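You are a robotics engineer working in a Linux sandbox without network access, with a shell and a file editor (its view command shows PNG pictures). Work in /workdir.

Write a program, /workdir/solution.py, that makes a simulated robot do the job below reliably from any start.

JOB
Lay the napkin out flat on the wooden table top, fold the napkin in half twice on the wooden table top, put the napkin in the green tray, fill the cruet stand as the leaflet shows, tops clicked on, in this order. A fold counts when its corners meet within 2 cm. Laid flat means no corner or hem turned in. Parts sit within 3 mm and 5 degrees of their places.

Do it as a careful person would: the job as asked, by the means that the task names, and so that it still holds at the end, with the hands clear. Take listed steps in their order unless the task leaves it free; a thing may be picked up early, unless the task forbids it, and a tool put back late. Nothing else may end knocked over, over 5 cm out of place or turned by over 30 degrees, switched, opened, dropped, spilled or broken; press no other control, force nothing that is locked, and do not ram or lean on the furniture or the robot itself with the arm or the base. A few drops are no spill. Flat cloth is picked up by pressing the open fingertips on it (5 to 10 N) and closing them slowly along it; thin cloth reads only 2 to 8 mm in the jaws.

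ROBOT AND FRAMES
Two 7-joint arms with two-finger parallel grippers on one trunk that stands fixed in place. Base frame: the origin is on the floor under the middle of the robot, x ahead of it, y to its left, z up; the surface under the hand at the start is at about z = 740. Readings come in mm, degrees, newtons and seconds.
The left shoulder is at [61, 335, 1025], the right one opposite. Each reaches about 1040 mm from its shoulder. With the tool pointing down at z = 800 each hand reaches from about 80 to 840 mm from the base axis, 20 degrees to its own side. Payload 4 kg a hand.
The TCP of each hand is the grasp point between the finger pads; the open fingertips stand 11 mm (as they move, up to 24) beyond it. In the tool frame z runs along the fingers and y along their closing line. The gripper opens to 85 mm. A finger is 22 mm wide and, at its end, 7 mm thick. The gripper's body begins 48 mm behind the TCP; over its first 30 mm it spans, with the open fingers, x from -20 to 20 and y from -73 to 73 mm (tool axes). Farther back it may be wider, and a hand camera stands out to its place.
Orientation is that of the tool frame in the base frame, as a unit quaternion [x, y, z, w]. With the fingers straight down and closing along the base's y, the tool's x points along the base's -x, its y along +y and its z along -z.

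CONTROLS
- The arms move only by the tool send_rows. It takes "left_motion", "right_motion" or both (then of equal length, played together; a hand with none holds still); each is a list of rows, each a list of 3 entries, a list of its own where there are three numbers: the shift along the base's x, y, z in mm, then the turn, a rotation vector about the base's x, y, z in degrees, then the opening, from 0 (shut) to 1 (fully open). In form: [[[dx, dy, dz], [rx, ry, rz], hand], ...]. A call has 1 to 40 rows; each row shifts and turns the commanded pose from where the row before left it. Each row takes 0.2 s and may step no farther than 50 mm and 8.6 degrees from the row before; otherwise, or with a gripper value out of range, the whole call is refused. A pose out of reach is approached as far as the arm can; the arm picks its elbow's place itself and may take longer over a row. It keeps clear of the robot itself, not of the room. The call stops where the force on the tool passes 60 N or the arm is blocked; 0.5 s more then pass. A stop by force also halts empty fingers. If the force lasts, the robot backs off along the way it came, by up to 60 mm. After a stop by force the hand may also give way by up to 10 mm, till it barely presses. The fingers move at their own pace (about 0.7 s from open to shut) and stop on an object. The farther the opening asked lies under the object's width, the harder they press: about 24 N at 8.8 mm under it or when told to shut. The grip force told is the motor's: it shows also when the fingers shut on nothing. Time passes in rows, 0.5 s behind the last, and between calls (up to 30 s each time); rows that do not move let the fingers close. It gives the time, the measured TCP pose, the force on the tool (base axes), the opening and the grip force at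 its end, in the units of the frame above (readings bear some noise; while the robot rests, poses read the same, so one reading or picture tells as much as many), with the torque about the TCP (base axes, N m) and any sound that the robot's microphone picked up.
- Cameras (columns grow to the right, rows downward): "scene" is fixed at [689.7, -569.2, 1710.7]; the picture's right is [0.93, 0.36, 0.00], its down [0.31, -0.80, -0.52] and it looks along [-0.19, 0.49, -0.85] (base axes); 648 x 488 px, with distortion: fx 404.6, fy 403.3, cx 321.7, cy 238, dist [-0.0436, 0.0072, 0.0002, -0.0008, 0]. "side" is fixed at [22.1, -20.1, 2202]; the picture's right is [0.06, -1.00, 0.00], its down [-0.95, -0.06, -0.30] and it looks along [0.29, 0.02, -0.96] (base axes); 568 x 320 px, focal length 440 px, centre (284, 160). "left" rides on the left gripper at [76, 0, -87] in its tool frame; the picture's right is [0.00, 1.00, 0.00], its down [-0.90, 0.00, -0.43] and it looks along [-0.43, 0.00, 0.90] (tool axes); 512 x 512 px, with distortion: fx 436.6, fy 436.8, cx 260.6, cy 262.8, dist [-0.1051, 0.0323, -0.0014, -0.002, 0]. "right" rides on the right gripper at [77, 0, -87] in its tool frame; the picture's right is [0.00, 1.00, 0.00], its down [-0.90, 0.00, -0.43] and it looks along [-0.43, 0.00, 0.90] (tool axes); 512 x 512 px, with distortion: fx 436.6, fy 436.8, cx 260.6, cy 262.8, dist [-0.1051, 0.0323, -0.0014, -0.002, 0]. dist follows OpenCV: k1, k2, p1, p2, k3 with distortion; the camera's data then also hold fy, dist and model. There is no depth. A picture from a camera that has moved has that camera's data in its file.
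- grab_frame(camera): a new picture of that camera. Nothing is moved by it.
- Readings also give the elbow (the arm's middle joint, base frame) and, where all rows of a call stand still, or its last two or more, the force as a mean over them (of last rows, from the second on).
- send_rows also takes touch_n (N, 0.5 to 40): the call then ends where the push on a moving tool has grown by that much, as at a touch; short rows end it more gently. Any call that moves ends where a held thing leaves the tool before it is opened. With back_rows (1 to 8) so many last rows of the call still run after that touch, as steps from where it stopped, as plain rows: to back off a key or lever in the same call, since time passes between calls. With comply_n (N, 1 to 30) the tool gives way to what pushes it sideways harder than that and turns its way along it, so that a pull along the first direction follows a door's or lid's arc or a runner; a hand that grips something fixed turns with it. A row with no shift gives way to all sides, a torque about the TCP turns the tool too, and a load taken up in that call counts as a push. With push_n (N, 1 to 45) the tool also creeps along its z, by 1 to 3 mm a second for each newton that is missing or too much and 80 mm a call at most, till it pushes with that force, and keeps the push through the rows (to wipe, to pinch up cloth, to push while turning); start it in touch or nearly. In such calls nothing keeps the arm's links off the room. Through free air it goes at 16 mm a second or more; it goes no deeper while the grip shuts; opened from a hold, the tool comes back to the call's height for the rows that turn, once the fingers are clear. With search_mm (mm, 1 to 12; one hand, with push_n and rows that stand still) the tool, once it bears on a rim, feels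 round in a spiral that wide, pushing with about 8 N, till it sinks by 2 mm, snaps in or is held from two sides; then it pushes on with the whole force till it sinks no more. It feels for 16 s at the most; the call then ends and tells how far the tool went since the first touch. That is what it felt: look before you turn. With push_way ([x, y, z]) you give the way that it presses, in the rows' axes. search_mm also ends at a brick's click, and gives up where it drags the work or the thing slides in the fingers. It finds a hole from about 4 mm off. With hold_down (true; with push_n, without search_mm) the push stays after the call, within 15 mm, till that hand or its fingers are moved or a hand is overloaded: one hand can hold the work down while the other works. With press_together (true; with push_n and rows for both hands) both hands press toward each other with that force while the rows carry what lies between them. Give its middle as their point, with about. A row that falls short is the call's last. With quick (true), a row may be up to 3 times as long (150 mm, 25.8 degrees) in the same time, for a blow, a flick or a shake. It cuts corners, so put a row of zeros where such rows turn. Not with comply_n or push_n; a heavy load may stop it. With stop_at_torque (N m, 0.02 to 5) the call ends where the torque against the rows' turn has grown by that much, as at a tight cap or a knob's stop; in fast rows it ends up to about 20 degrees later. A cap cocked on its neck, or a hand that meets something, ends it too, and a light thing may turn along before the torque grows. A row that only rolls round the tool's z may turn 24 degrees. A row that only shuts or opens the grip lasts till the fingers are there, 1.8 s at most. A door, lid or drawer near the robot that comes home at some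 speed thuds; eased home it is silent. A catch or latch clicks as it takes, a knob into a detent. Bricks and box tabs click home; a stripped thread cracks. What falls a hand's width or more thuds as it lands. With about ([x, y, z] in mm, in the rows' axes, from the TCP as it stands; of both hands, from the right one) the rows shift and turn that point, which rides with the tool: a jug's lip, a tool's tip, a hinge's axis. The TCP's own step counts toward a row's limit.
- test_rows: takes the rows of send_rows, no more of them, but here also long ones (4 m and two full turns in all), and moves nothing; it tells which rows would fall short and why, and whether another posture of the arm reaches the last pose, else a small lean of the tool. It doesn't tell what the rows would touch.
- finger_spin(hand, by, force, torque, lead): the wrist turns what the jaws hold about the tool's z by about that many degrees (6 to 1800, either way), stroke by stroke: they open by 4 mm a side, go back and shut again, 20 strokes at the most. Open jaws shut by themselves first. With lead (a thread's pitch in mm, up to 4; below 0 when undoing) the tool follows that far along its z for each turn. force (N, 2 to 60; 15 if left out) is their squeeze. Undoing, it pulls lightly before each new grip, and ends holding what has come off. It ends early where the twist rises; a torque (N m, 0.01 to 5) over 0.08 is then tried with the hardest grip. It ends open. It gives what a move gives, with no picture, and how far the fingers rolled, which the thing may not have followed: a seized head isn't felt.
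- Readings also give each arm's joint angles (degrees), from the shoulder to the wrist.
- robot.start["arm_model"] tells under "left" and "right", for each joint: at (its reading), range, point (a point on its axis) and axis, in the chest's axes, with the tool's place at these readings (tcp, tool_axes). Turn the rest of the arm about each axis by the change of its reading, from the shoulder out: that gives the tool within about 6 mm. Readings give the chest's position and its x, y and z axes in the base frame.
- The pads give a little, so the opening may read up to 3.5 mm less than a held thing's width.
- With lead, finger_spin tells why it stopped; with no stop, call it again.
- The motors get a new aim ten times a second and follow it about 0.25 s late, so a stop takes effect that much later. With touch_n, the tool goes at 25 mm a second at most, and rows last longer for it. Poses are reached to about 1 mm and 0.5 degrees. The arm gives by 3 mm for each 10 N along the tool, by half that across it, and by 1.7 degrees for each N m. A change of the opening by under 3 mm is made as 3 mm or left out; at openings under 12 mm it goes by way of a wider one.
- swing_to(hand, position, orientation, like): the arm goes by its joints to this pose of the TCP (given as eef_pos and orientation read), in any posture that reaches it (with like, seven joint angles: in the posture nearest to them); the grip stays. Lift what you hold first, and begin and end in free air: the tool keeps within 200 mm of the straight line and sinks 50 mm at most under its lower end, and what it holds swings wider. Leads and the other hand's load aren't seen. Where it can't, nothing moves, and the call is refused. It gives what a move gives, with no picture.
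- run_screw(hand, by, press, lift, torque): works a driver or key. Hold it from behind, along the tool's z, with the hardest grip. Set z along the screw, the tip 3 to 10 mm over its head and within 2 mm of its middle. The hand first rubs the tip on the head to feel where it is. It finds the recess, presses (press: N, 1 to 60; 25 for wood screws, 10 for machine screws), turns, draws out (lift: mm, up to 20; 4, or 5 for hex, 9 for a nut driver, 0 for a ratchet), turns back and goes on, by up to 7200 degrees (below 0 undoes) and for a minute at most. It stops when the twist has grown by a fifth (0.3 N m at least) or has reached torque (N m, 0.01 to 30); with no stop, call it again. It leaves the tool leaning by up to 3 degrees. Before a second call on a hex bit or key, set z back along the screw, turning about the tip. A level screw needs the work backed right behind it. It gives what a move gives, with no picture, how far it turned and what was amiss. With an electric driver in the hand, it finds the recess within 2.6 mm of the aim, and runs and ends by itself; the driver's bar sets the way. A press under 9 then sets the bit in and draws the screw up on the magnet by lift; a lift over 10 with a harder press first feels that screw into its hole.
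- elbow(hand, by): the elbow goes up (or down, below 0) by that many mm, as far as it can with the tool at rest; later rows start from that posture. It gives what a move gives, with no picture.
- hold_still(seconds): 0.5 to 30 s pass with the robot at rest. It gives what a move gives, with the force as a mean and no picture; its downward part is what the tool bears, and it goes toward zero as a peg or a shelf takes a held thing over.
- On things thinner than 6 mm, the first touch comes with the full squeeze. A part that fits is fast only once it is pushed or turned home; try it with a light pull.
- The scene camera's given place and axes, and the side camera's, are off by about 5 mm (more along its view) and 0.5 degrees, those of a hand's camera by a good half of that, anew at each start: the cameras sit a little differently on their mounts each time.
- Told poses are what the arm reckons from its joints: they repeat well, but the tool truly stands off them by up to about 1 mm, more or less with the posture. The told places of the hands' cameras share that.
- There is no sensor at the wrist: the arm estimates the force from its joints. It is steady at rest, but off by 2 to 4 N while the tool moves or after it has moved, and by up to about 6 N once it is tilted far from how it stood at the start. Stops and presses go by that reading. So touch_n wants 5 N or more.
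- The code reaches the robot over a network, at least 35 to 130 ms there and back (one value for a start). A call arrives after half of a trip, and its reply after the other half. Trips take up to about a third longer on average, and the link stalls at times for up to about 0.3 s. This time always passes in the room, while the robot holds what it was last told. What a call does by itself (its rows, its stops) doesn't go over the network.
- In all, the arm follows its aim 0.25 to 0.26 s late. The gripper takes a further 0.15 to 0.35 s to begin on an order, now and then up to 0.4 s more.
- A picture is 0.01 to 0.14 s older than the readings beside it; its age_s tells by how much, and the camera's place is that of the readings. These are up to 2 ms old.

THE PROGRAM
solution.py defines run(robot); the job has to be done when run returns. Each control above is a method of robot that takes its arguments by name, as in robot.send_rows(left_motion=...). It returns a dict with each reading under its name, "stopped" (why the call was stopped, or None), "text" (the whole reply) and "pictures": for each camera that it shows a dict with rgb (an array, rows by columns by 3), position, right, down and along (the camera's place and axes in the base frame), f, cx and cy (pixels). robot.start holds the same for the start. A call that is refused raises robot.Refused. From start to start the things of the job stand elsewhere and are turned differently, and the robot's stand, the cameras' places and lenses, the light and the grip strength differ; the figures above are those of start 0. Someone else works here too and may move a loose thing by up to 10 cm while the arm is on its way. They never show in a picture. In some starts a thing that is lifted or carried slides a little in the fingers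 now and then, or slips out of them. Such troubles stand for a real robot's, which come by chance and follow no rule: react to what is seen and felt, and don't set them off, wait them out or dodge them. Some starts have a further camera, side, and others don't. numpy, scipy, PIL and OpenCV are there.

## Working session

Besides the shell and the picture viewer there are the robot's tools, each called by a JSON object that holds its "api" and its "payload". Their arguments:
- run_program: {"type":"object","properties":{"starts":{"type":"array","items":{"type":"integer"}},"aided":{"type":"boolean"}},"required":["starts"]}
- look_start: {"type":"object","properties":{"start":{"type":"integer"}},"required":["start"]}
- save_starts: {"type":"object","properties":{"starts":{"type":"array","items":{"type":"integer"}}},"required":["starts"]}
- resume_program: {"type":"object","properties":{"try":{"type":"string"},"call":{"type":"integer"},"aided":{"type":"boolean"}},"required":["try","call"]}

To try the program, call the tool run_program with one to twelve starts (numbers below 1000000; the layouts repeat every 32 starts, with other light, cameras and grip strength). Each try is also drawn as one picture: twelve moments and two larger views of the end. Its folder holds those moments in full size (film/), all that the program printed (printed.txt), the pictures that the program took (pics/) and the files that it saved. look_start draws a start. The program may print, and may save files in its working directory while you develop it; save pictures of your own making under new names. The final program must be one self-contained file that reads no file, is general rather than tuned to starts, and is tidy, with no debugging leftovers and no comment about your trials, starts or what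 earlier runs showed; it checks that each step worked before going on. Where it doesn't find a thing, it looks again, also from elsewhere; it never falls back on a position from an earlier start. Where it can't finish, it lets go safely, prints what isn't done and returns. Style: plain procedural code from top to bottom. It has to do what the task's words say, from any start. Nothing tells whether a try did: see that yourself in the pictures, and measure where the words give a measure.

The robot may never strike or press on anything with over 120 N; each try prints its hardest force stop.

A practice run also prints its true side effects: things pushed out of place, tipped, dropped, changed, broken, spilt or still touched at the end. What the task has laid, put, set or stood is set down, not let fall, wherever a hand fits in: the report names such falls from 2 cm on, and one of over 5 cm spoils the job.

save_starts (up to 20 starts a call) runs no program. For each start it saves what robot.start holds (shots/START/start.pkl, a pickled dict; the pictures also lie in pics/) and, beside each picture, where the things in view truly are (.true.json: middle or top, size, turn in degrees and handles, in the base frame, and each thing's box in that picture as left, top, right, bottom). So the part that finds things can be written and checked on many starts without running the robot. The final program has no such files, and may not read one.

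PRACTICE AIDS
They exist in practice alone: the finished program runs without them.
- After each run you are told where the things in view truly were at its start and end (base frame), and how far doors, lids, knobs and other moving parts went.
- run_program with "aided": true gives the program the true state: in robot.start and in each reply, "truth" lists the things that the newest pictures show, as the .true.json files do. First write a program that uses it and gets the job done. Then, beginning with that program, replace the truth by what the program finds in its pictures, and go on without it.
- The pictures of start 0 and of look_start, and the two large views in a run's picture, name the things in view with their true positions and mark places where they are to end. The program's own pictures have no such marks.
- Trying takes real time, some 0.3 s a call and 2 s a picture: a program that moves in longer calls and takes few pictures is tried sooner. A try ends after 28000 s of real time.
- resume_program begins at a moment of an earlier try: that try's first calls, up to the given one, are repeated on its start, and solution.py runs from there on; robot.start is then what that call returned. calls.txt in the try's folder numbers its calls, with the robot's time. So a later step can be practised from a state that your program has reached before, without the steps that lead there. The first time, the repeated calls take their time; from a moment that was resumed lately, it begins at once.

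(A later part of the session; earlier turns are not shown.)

```bash
cd /workdir; ls; ls dev; wc -l dev/p*.py
```

```text
__pycache__
dev
pics
runs
shots
solution.py
start0
view
b1.py
base0.py
build.sh
cam.py
cl.sh
crop.py
crops.py
data.py
ed.py
jc.txt
jd.txt
lab.sh
labbase.py
layout.py
lg.py
m3.py
m4.py
m5.py
mock.py
mock2.py
mont.py
moves.py
nl.py
old
old_p7.txt
old_p7b.txt
p0_core.py
p1_look.py
p2_room.py
p3_find.py
p4_survey.py
p5_parts.py
p6_cloth.py
p7_napkin.py
p8_job.py
p9_run.py
plab.sh
show.sh
story.py
t1.py
t10.py
t11.py
t12.py
t13.py
t14.py
t15.py
t16.py
t17.py
t18.py
t19.py
t2.py
t20.py
t21.py
t22.py
t23.py
t24.py
t25.py
t26.py
t27.py
t28.py
t29.py
t3.py
t30.py
t31.py
t32.py
t33.py
t34.py
t35.py
t4.py
t5.py
t6.py
t7.py
t8.py
t9.py
truth.py
v.py
x1.py
x10.py
x2.py
x3.py
x4.py
x5.py
x6.py
x7.py
x7.sh
x7base.py
x8.py
x9.py
xcloth.py
xlib.py
zoom.py
   260 dev/p0_core.py
   134 dev/p1_look.py
   154 dev/p2_room.py
   228 dev/p3_find.py
   193 dev/p4_survey.py
   384 dev/p5_parts.py
   161 dev/p6_cloth.py
   612 dev/p7_napkin.py
    35 dev/p8_job.py
    11 dev/p9_run.py
  2172 total
```

```bash
cd /workdir; cat dev/p0_core.py dev/p1_look.py dev/p2_room.py
```

```text
import cv2
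import numpy as np
from scipy import ndimage, optimize
from scipy.spatial.transform import Rotation

# All lengths are in mm and all angles in degrees, in the base frame.
HANDS = ("left", "right")
SHOULDER = {"left": np.array([61.0, 335.0, 1025.0]), "right": np.array([61.0, -335.0, 1025.0])}
UP = np.array([0.0, 0.0, 1.0])
FULL_OPENING = 85.0
CAMERA_IN_TOOL = np.array([76.5, 0.0, -87.0])
CAMERA_PITCH = 25.4
UPPER_ARM, FOREARM, TOOL_LENGTH = 420.8, 314.3, 310.0
ARM_REACH = (258.0, 716.0)

# What the program knows: the robot, its last reply, the grips asked for and all that was seen.
state = {}


class Unfinished(Exception):
    """A step of the job could not be done."""


class Lost(Exception):
    """The hand missed a thing, or no longer has it."""


# ---------------------------------------------------------------- geometry

def unit(vector):
    vector = np.asarray(vector, float)
    return vector / max(np.linalg.norm(vector), 1e-9)


def heading(vector):
    return np.degrees(np.arctan2(vector[1], vector[0]))


def direction(angle):
    return np.array([np.cos(np.radians(angle)), np.sin(np.radians(angle))])


def wrap(angle, period=360.0):
    return (angle + period / 2) % period - period / 2


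def at_height(xy, z):
    return np.array([xy[0], xy[1], z], float)


def distance(a, b):
    return float(np.linalg.norm(np.asarray(a)[:2] - np.asarray(b)[:2]))


def turn(rotation_vector):
    return Rotation.from_rotvec(rotation_vector, degrees=True).as_matrix()


def turn_between(first, second):
    return Rotation.from_matrix(second @ first.T).as_rotvec(degrees=True)


def tool_axes(yaw, lean=(0.0, 0.0)):
    """Fingers down with the camera on the side `yaw`, then tipped so that they point along `lean`."""
    return turn([lean[1], -lean[0], 0.0]) @ turn([0.0, 0.0, yaw]) @ np.diag([1.0, -1.0, -1.0])


def yaw_and_lean(axes):
    lean = unit(axes[:2, 2]) * np.degrees(np.arccos(np.clip(-axes[2, 2], -1, 1)))
    return heading(turn([-lean[1], lean[0], 0.0]) @ axes[:, 0]), lean


def bearing(hand, point):
    """The yaw at which the wrist is in the middle of its range."""
    return heading(np.asarray(point)[:2] - SHOULDER[hand][:2])


def arm_shape(hand, point, axes):
    """The wrist's distance from the shoulder, and how far the upper arm leans out with the elbow at its highest."""
    wrist = point - TOOL_LENGTH * axes[:, 2] - SHOULDER[hand]
    reach = np.linalg.norm(wrist)
    spread = np.arccos(min((UPPER_ARM ** 2 + reach ** 2 - FOREARM ** 2) / (2 * UPPER_ARM * reach), 1.0))
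    return reach, np.degrees(np.arccos(wrist[2] / reach) - spread)


def wrist_in_range(hand, point, axes, slack=0.0):
    """The upper arm has to stay leaning out: upright, it lets the shoulder wind round to its end stop."""
    reach, leaning = arm_shape(hand, point, axes)
    return ARM_REACH[0] - slack < reach < ARM_REACH[1] + slack and leaning > 10 - slack / 2


def comfortable(hand, point, axes):
    """Whether a pose lies well within the range of the arm and of its wrist's turn and bend."""
    wrist, leaning = point - TOOL_LENGTH * axes[:, 2] - SHOULDER[hand], direction(arm_shape(hand, point, axes)[1])
    forearm = unit(wrist - UPPER_ARM * at_height(unit(wrist[:2]) * leaning[1], leaning[0]))
    return (wrist_in_range(hand, point, axes) and abs(wrap(yaw_and_lean(axes)[0] - bearing(hand, point))) <= 135
            and forearm @ axes[:, 2] > direction(108)[0])


def eased(hand, point, axes):
    """The pose with the fingers leaning as much farther out or in as the arm's reach asks."""
    outward = direction(bearing(hand, point))
    for angle in sorted(range(-45, 60, 3), key=abs):
        leaning = turn([outward[1] * angle, -outward[0] * angle, 0.0]) @ axes
        if wrist_in_range(hand, point, leaning):
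            return point, leaning
    return point, axes


# ---------------------------------------------------------------- motion

def reading(hand, name):
    return np.array(state["reply"][f"{hand}_{name}"], float)


def position(hand):
    return reading(hand, "eef_pos")


def orientation(hand):
    return Rotation.from_quat(reading(hand, "orientation")).as_matrix()


def opening(hand):
    return float(reading(hand, "opening"))


def wound_yaw(hand):
    """The hand's yaw, with the full turn that its wrist stands in."""
    model = state["robot"].start["arm_model"][hand]
    sense = -np.sign(np.dot(model["axis"][6], model["tool_axes"][2]))
    rough = sense * reading(hand, "joint angles")[[4, 6]].sum() + bearing(hand, position(hand))
    return rough + wrap(yaw_and_lean(orientation(hand))[0] - rough)


def posture(hand, point, axes):
    """A pose as six numbers that can be blended without passing the wrist's end stop."""
    yaw, lean = yaw_and_lean(axes)
    return np.r_[point, bearing(hand, point) + wrap(yaw - bearing(hand, point)), lean]


def route(stops, speed=45.0, origin=None):
    """Poses along straight lines through stops {hand: (point, axes)}, from an origin or from where the hands are."""
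    here = {hand: posture(hand, *origin[hand]) if origin else
            np.r_[position(hand), wound_yaw(hand), yaw_and_lean(orientation(hand))[1]] for hand in stops[0]}
    paths = {hand: [] for hand in here}
    turn_rate = min(8.0, speed / 3 + 1)
    for stop in stops:
        steps = {hand: posture(hand, *pose) - here[hand] for hand, pose in stop.items()}
        count = int(max(max(np.linalg.norm(step[:3]) / speed, np.linalg.norm(step[3:]) / turn_rate)
                        for step in steps.values())) + 1
        for hand, step in steps.items():
            values = here[hand] + np.outer(np.arange(1, count + 1) / count, step)
            paths[hand] += [(value[:3], tool_axes(value[3], value[4:])) for value in values]
            here[hand] = values[-1]
    return paths


def path_to(goals, speed=45.0):
    return route([goals], speed)


def rows_along(paths):
    motions = {}
    for hand, path in paths.items():
        poses = [(position(hand), orientation(hand))] + list(path)
        motions[f"{hand}_motion"] = [
            [(b[0] - a[0]).tolist(), turn_between(a[1], b[1]).tolist(), state["grip"][hand] / FULL_OPENING]
            for a, b in zip(poses, poses[1:])]
    return motions


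def send(motions, **options):
    """Plays rows of any number; returns why they were stopped, or None."""
    for first in range(0, len(next(iter(motions.values()))), 40):
        part = {name: rows[first:first + 40] for name, rows in motions.items()}
        state["reply"] = state["robot"].send_rows(**part, **options)
        state["clicks"] += any(line.startswith("heard") and "snap" in line for line in state["reply"]["text"].splitlines())
        if state["reply"]["stopped"]:
            break
    return state["reply"]["stopped"]


def follow(paths, **options):
    return send(rows_along(paths), **options)


def move(hand, point, axes=None, speed=45.0, **options):
    axes = orientation(hand) if axes is None else axes
    return follow(path_to({hand: (np.asarray(point, float), axes)}, speed), **options)


def shift(hands, step, speed=45.0, **options):
    return follow(path_to({hand: (position(hand) + step, orientation(hand)) for hand in hands}, speed), **options)


def stands_at(hand, point, axes):
    return np.linalg.norm(position(hand) - point) < 4 and np.linalg.norm(turn_between(orientation(hand), axes)) < 3


def raise_elbow(hand, droop=45.0):
    """Brings the elbow back up where it has sunk to one side."""
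    highest = SHOULDER[hand][2] + UPPER_ARM * np.cos(np.radians(arm_shape(hand, position(hand), orientation(hand))[1]))
    if highest - reading(hand, "elbow")[2] > droop:
        state["reply"] = state["robot"].elbow(hand=hand, by=float(highest - reading(hand, "elbow")[2]))


def in_reach(paths):
    sparse = {hand: path[::-(len(path) // 40 + 1)][::-1] for hand, path in paths.items()}
    motions = rows_along(sparse)
    return "fall short" not in state["robot"].test_rows(**motions)["text"]


def set_grip(hands, widths, **options):
    """Takes the fingers through the given openings while the hands stand still."""
    still = [0.0, 0.0, 0.0]
    rows = [[still, still, float(width) / FULL_OPENING] for width in widths]
    state["grip"].update({hand: float(widths[-1]) for hand in hands})
    return send({f"{hand}_motion": rows for hand in hands}, **options)


def fingertip_reach(width):
    """How far the fingertips stand beyond the TCP at an opening."""
    return float(np.interp(width, [0, 20, 35, 50, 65, 75, 85], [24.4, 24.2, 23.3, 21.5, 18.5, 15.4, 11.0]))


# ---------------------------------------------------------------- cameras

def project(picture, points):
    """Pixel places of points."""
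    offset = np.asarray(points, float) - picture["position"]
    depth = np.maximum(offset @ picture["along"], 1.0)
    x = np.clip(offset @ picture["right"] / depth, -1.2, 1.2)
    y = np.clip(offset @ picture["down"] / depth, -1.2, 1.2)
    k1, k2, p1, p2, k3 = picture.get("dist", np.zeros(5))
    r = x * x + y * y
    scale = 1 + r * (k1 + r * (k2 + r * k3))
    return np.stack([picture["cx"] + picture["f"] * (x * scale + 2 * p1 * x * y + p2 * (r + 2 * x * x)),
                     picture["cy"] + picture.get("fy", picture["f"]) * (y * scale + p1 * (r + 2 * y * y) + 2 * p2 * x * y)], -1)


def sight_lines(picture, pixels):
    """Unit vectors from the camera through pixels."""
    matrix = np.array([[picture["f"], 0, picture["cx"]], [0, picture.get("fy", picture["f"]), picture["cy"]], [0, 0, 1]])
    flat = cv2.undistortPoints(np.asarray(pixels, float).reshape(-1, 1, 2), matrix,
                               np.asarray(picture.get("dist", np.zeros(5)), float)).reshape(-1, 2)
    lines = np.outer(flat[:, 0], picture["right"]) + np.outer(flat[:, 1], picture["down"]) + picture["along"]
    return lines / np.linalg.norm(lines, axis=1, keepdims=True)


def on_level(picture, pixels, z):
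    """Where the sight lines through pixels meet the level z."""
    lines = sight_lines(picture, pixels)
    return picture["position"] + lines * ((z - picture["position"][2]) / lines[:, 2:])


def looking_down(camera_point, yaw=0.0, lean=(0.0, 0.0)):
    """The hand's pose that puts its camera at a point, looking down but for `lean`."""
    axes = turn([lean[1], -lean[0], 0.0]) @ tool_axes(yaw, direction(yaw) * CAMERA_PITCH)
    return camera_point - axes @ CAMERA_IN_TOOL, axes


# ---------------------------------------------------------------- pictures

# Tints are the logs of red over green and of green over blue; colours are ranges of tint, less the wood's.
WOOD_TINT = np.array([0.38, 0.47])
COLOURS = {"oil cruet": ((-9, -0.5), (0.0, 9)), "vinegar cruet": ((-0.15, 9), (-9, -0.6)),
           "cheese shaker": ((-0.25, 0.3), (0.6, 9)), "chili shaker": ((0.55, 9), (-0.5, 0.3)),
           "grey": ((-0.55, -0.12), (-0.6, -0.15)), "tray": ((-9, -0.38), (-0.55, -0.05)),
           "stand": ((-0.17, 0.15), (-0.45, -0.13)), "red": ((0.22, 9), (-0.7, -0.05)), "cloth": ((-0.42, 9), (-0.8, -0.15))}


def blurred(layer, sigma):
    return cv2.GaussianBlur(layer, (0, 0), sigma)


def disc(size):
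    return cv2.getStructuringElement(cv2.MORPH_ELLIPSE, (int(size) | 1, int(size) | 1))


def edge_field(logs):
    """Edges as vectors at twice their angle, of a length that levels off at one."""
    across, down = (cv2.Sobel(logs, cv2.CV_32F, *order, scale=1 / 8) for order in ((1, 0), (0, 1)))
    field = np.dstack([(down ** 2 - across ** 2).mean(2), (-2 * across * down).mean(2)])
    length = np.linalg.norm(field, axis=2, keepdims=True) + 1e-9
    return field / np.sqrt(length) / (np.sqrt(length) + 0.05)


def finger_mask(picture, point, axes, width):
    mask = np.zeros(picture["rgb"].shape[:2], np.uint8)
    for side in (1, -1):
        corners = [(x, side * (width / 2 + y), fingertip_reach(width) - back)
                   for half, ys, back in ((13, (-2, 10), -2), (14, (-2, 22), 36), (20, (-8, 40), 60))
                   for x in (half, -half) for y in ys]
        outline = cv2.convexHull(project(picture, point + np.array(corners) @ axes.T).astype(np.int32))
        cv2.fillConvexPoly(mask, outline, 1)
    return mask > 0


def prepared(picture, hand, point, axes, width):
    """Adds to a picture its colours as told from the table's wood, its edges and its dark spots."""
    picture = {key: np.array(value, float) if isinstance(value, list) else value for key, value in picture.items()}
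    logs = np.log(blurred(picture["rgb"].astype(np.float32), 0.8) + 6)
    tint = logs[..., :2] - logs[..., 1:]
    picture.update(light=logs.mean(2), edges=edge_field(logs))
    if hand not in state["cameras"]:
        wood = np.linalg.norm(tint - WOOD_TINT, axis=2) < 0.3
        state["cameras"][hand] = {"wood": np.median(tint[wood], axis=0), "shift": mount_shift(picture, point, axes, width)}
    picture["position"] = picture["position"] + axes @ state["cameras"][hand]["shift"]
    picture["tint"] = tint - state["cameras"][hand]["wood"]
    picture["clear"] = (~finger_mask(picture, point, axes, width)).astype(np.float32)
    return picture


def look(hand):
    picture = state["robot"].grab_frame(camera=hand)["pictures"][hand]
    return prepared(picture, hand, position(hand), orientation(hand), opening(hand))


def sample(layer, pixels):
    """A layer's values at pixel places; zero outside the picture."""
    flat = pixels.reshape(-1, 2).astype(np.float32)
    rows = np.resize(flat, (len(flat) // 1024 + 1, 1024, 2))
    values = cv2.remap(layer, rows, None, cv2.INTER_LINEAR)
    return values.reshape(-1, *layer.shape[2:])[:len(flat)].reshape(*pixels.shape[:-1], *layer.shape[2:])


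def edge_match(picture, points, tangents, sigma):
    """How well the picture has edges that run along the tangents at the points."""
    pixels = project(picture, points)
    run = project(picture, points + tangents) - pixels
    angle = 2 * np.arctan2(run[..., 1], run[..., 0])
    field = sample(softened(picture, "edges", sigma), pixels)
    return field[..., 0] * np.cos(angle) + field[..., 1] * np.sin(angle)


def step_up(values, level, width):
    return np.clip((values - level) / width + 0.5, 0, 1)


def cue(picture, name):
    """How much each pixel shows a colour, a small hole or something black, from 0 to 1."""
    light = picture["light"]
    per_mm = picture["f"] / (picture["position"][2] - TABLE)
    if name == "checks":
        return cv2.morphologyEx(cue(picture, "red"), cv2.MORPH_CLOSE, np.ones((int(26 * per_mm) | 1,) * 2))
    if name == "redness":
        return step_up(picture["tint"][..., 0], 0.1, 0.8)
    if name == "paleness":
        return -picture["tint"][..., 1]
    if name == "hole":
        xx, yy, xy = (cv2.Sobel(blurred(light, per_mm), cv2.CV_32F, *order, scale=0.25) for order in ((2, 0), (0, 2), (1, 1)))
        return step_up(((xx + yy) / 2 - np.hypot((xx - yy) / 2, xy)) * (per_mm ** 2 + 1), 0.08, 0.12)
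    if name == "black":
        around = cv2.morphologyEx(light, cv2.MORPH_CLOSE, np.ones((int(45 * per_mm) | 1,) * 2))
        return step_up(around - light, 0.6, 1.0) * step_up(-np.abs(picture["tint"][..., 0] + 0.3), -0.2, 0.15)
    bounds = [step_up(picture["tint"][..., index], low, 0.14) * step_up(-picture["tint"][..., index], -high, 0.14)
              for index, (low, high) in enumerate(COLOURS[name])]
    return bounds[0] * bounds[1]


def softened(picture, name, sigma):
    if (name, sigma) not in picture:
        layer = picture[name] if name in picture else cue(picture, name)
        picture[name, sigma] = blurred(layer, sigma)
    return picture[name, sigma]


def best_fit(score, guesses, spread):
    """The values, from the guesses on, that score best, and their score. The pictures sharpen as it goes."""
    random, values, spread = np.random.default_rng(0), np.array(guesses, float), np.array(spread, float)
    for sigma in (2.0, 2.0, 2.0, 1.0, 1.0, 1.0, 1.0, 1.0, 1.0):
        marks = score(values, sigma)
        best = values[np.argsort(-marks)[:12]]
        values = np.vstack([best, np.repeat(best, 14, axis=0) + random.normal(size=(14 * len(best), len(spread))) * spread])
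        spread = spread * 0.66
    return best[0], float(marks.max())


def mount_shift(picture, point, axes, width):
    """How far the camera sits from its told place, in the tool frame, judged by where it sees the fingertips."""
    tip, half = fingertip_reach(width), width / 2
    marks = [((x, half, tip), (0, -0.7, 0.7)) for x in np.linspace(-9, 6, 8)]
    marks += [((-11, half, tip - back), (-0.7, -0.7, 0)) for back in np.linspace(4, 24, 8)]
    marks += [((8, half + y, tip), (0.7, 0, 0.7)) for y in np.linspace(2, 5, 8)]
    points, outward = np.concatenate([marks, np.array(marks) * [1, -1, 1]]).transpose(1, 0, 2)

    def score(shifts, sigma):
        inside, outside = (sample(softened(picture, "light", sigma),
                                  project(picture, point + (points + side * sigma * outward - shifts[:, None]) @ axes.T))
                           for side in (-0.4, 0.4))
        return np.tanh(np.exp(outside - inside) / 3 - 1 / 3).mean(1)

    return best_fit(score, np.mgrid[-8:9:2, -8:9:2, -8:9:4].reshape(3, -1).T, [1.5, 1.5, 2.0])[0]


# ---------------------------------------------------------------- keeping clear

TABLE = 740.0
TABLE_SIZE, TABLE_MIDDLE = np.array([800.0, 1280.0]), np.array([160.0, 140.0])
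BOARD = np.array([340.0, 230.0, 8.0])
STAND = np.array([132.0, 132.0, 26.0])
TRAY = np.array([220.0, 220.0, 22.0])
LEAFLET_WIDTH, LEAFLET_HEIGHT, LEAFLET_DEPTH, LEAFLET_LEAN = 420.0, 265.0, 193.0, 34.0
WELL_SPACING, WELL_RADIUS = 68.0, 23.25
OUT_OF_REACH = "out of reach"

# Each kind of part as cylinders (radius, from, to) along its axis, and where the fingertips take it.
SHAPES = {"cruet": [(22.5, 0, 72), (16.0, 72, 84), (9.3, 84, 108)], "shaker": [(22.5, 0, 72)],
          "pourer": [(13.0, 0, 16), (4.5, 16, 26), (2.4, 26, 40)], "top": [(22.5, 0, 16)]}
MIDDLE = {"cruet": 44.0, "shaker": 36.0, "pourer": 7.0, "top": 16.0}
KINDS = {"oil cruet": "cruet", "vinegar cruet": "cruet", "cheese shaker": "shaker", "chili shaker": "shaker",
         "first pourer": "pourer", "second pourer": "pourer", "first top": "top", "second top": "top"}


def radius_of(name):
    return SHAPES[KINDS[name]][0][0]


def height_of(name):
    return SHAPES[KINDS[name]][-1][2]


def middle_of(name):
    return state[name]["foot"] + state[name]["axis"] * MIDDLE[KINDS[name]]


def local(thing, points):
    """Points in the level frame of a thing with a foot and a yaw."""
    return (np.asarray(points, float) - thing["foot"]) @ turn([0.0, 0.0, thing["yaw"]])


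def box_distance(offsets, half_sizes):
    excess = np.abs(offsets) - half_sizes
    return np.linalg.norm(np.maximum(excess, 0), axis=-1) + np.minimum(excess.max(-1), 0)


def board_distance(xy):
    """How far points lie outside the serving board; below zero on it."""
    points = np.concatenate([xy, np.zeros_like(xy[..., :1])], -1)
    return box_distance(local(state["board"], points)[..., :2], BOARD[:2] / 2)


def floor_at(xy):
    return TABLE + BOARD[2] * (board_distance(np.asarray(xy, float)[..., :2]) < 0)


def room_at(points, ignore=()):
    """The distance from each point to the nearest thing on the table, or to the walls at its far and right edges."""
    leaflet = local(state["leaflet"], points)
    face = leaflet @ [-np.cos(np.radians(LEAFLET_LEAN)), 0.0, np.sin(np.radians(LEAFLET_LEAN))]
    block = box_distance(leaflet - [LEAFLET_DEPTH / 2, 0, 0], [LEAFLET_DEPTH / 2, LEAFLET_WIDTH / 2, LEAFLET_HEIGHT])
    from_middle = (points[..., :2] - state["board"]["foot"][:2] - TABLE_MIDDLE) * [1, -1]
    room = np.minimum(np.maximum(face, block), (TABLE_SIZE / 2 - from_middle).min(-1))
    for name, size in (("tray", TRAY), ("stand", STAND)):
        if name in state and name not in ignore:
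            room = np.minimum(room, box_distance(local(state[name], points), size * [0.5, 0.5, 1.0]))
    for name, kind in KINDS.items():
        if name in state and name not in ignore:
            offsets = points - state[name]["foot"]
            along = offsets @ state[name]["axis"]
            across = np.linalg.norm(offsets - along[..., None] * state[name]["axis"], axis=-1)
            for radius, low, high in SHAPES[kind]:
                inside = np.stack([across, along - (low + high) / 2], -1)
                room = np.minimum(room, box_distance(inside, [radius, (high - low) / 2]))
    return room


def hand_balls(width):
    """Balls (x, y, z, radius) in the tool frame that cover the hand at an opening."""
    tip, half = fingertip_reach(width), width / 2
    finger = [(6, 3.5, 5, 5), (6, 3.5, 17, 5), (6, 5, 29, 6), (7, 12, 45, 11), (7, 18, 62, 13)]
    balls = [(a * x, b * (half + y), tip - back, radius) for x, y, back, radius in finger for a in (1, -1) for b in (1, -1)]
    balls += [(0, y, -68, 21) for y in (-40, 0, 40)]
    balls += [(0, 0, z, 45) for z in (-115, -150, -190, -230, -270, -310)]
    return np.array(balls + [(80, 0, -100, 32), (45, 0, -195, 45)], float)


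def hand_room(poses, width, ignore=(), load=None):
    """The least room that the hand, and balls that it carries, have at any of the poses."""
    balls = hand_balls(width) if load is None else np.vstack([hand_balls(width), load])
    points = np.array([point + balls[:, :3] @ axes.T for point, axes in poses])
    over_table = np.where(balls[:, 3] > 25, points[..., 2] - TABLE - BOARD[2], np.inf)
    return float((np.minimum(room_at(points, ignore), over_table) - balls[:, 3]).min())


def floor_room(point, axes, width):
    """How far the hand stays above the table and the board."""
    balls = hand_balls(width)
    centres = point + balls[:, :3] @ axes.T
    floor = TABLE + BOARD[2] * (board_distance(centres[:, :2]) < balls[:, 3] + 1)
    return float((centres[:, 2] - balls[:, 3] - floor).min())


def way_to(hand, point, axes, ignore=(), load=None):
    """Stops that lead up, across and down to a pose, no higher than it takes to clear everything."""
    start, start_axes = position(hand), orientation(hand)
    farther, nearer = (start, point) if start[0] > point[0] else (point, start)
    ways = []
    for level in np.arange(min(start[2], point[2]), 1150.0, 15.0):
        first = eased(hand, at_height(start, max(level, start[2])), start_axes)
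        last = eased(hand, at_height(point, max(level, point[2])), axes)
        corner = eased(hand, np.array([nearer[0], farther[1], max(first[0][2], last[0][2])]), axes if farther is point else start_axes)
        for stops in ([last], [corner, last]):
            crossing = route([{hand: pose} for pose in stops], 25.0, {hand: first})[hand]
            room = hand_room([first] + crossing, state["grip"][hand], ignore, load)
            if not all(wrist_in_range(hand, *pose, slack=10) for pose in crossing):
                room = min(room, 10) - 5
            ways.append((room, ([first] if level > start[2] else []) + stops + ([(point, axes)] if level > point[2] else [])))
            if room > 14:
                return ways[-1][1]
    return max(ways, key=lambda way: way[0])[1]


def travel(hand, point, axes, speed=45.0, ignore=(), load=None):
    """Takes a hand to a pose over the things in its way. Returns why it is not there, or None."""
    raise_elbow(hand)
    paths = route([{hand: pose} for pose in way_to(hand, point, axes, ignore, load)], speed)
    if not in_reach(paths):
        return OUT_OF_REACH
    return follow(paths) or (None if stands_at(hand, point, axes) else OUT_OF_REACH)


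def withdraw(hand, height, speed=20.0):
    """Lifts an empty hand."""
    goal = eased(hand, position(hand) + UP * height, orientation(hand))
    if move(hand, *goal, speed=speed):
        move(hand, *goal, speed=speed)


def outside_work_area(xy):
    """How far points lie to the right of the strip between the board and the tray, where the napkin is folded."""
    return BOARD[1] / 2 - local(state["board"], np.c_[xy, np.zeros(len(xy))])[:, 1]


def free_spots(near, radius, ignore=(), clear_of_work=None):
    """Level places with room for a thing and for the hand that takes it again, the nearest to a point first."""
    board = state["board"]["foot"]
    grid = np.stack(np.meshgrid(board[0] + np.arange(-200, 300, 8.0), board[1] + np.arange(-460, 460, 8.0)), -1).reshape(-1, 2)
    table = box_distance(grid - board[:2] - TABLE_MIDDLE, TABLE_SIZE / 2) < -radius - 25
    reach = np.linalg.norm(grid - SHOULDER["right"][:2], axis=1)
    level = (board_distance(grid) > radius + 4) | (board_distance(grid) < -min(radius, 50) - 4)
    grid = grid[level & table & (reach > 280 + radius) & (reach < 630 - radius)]
    if clear_of_work is not None:
        grid = grid[outside_work_area(grid) > clear_of_work]
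    points = np.c_[grid, floor_at(grid)]
    crowding = np.maximum(max(radius + 25, 68) - room_at(points + 10 * UP, ignore), 0)
    return points[np.argsort(np.linalg.norm(grid - near[:2], axis=1) + crowding ** 2 / 3)]
```

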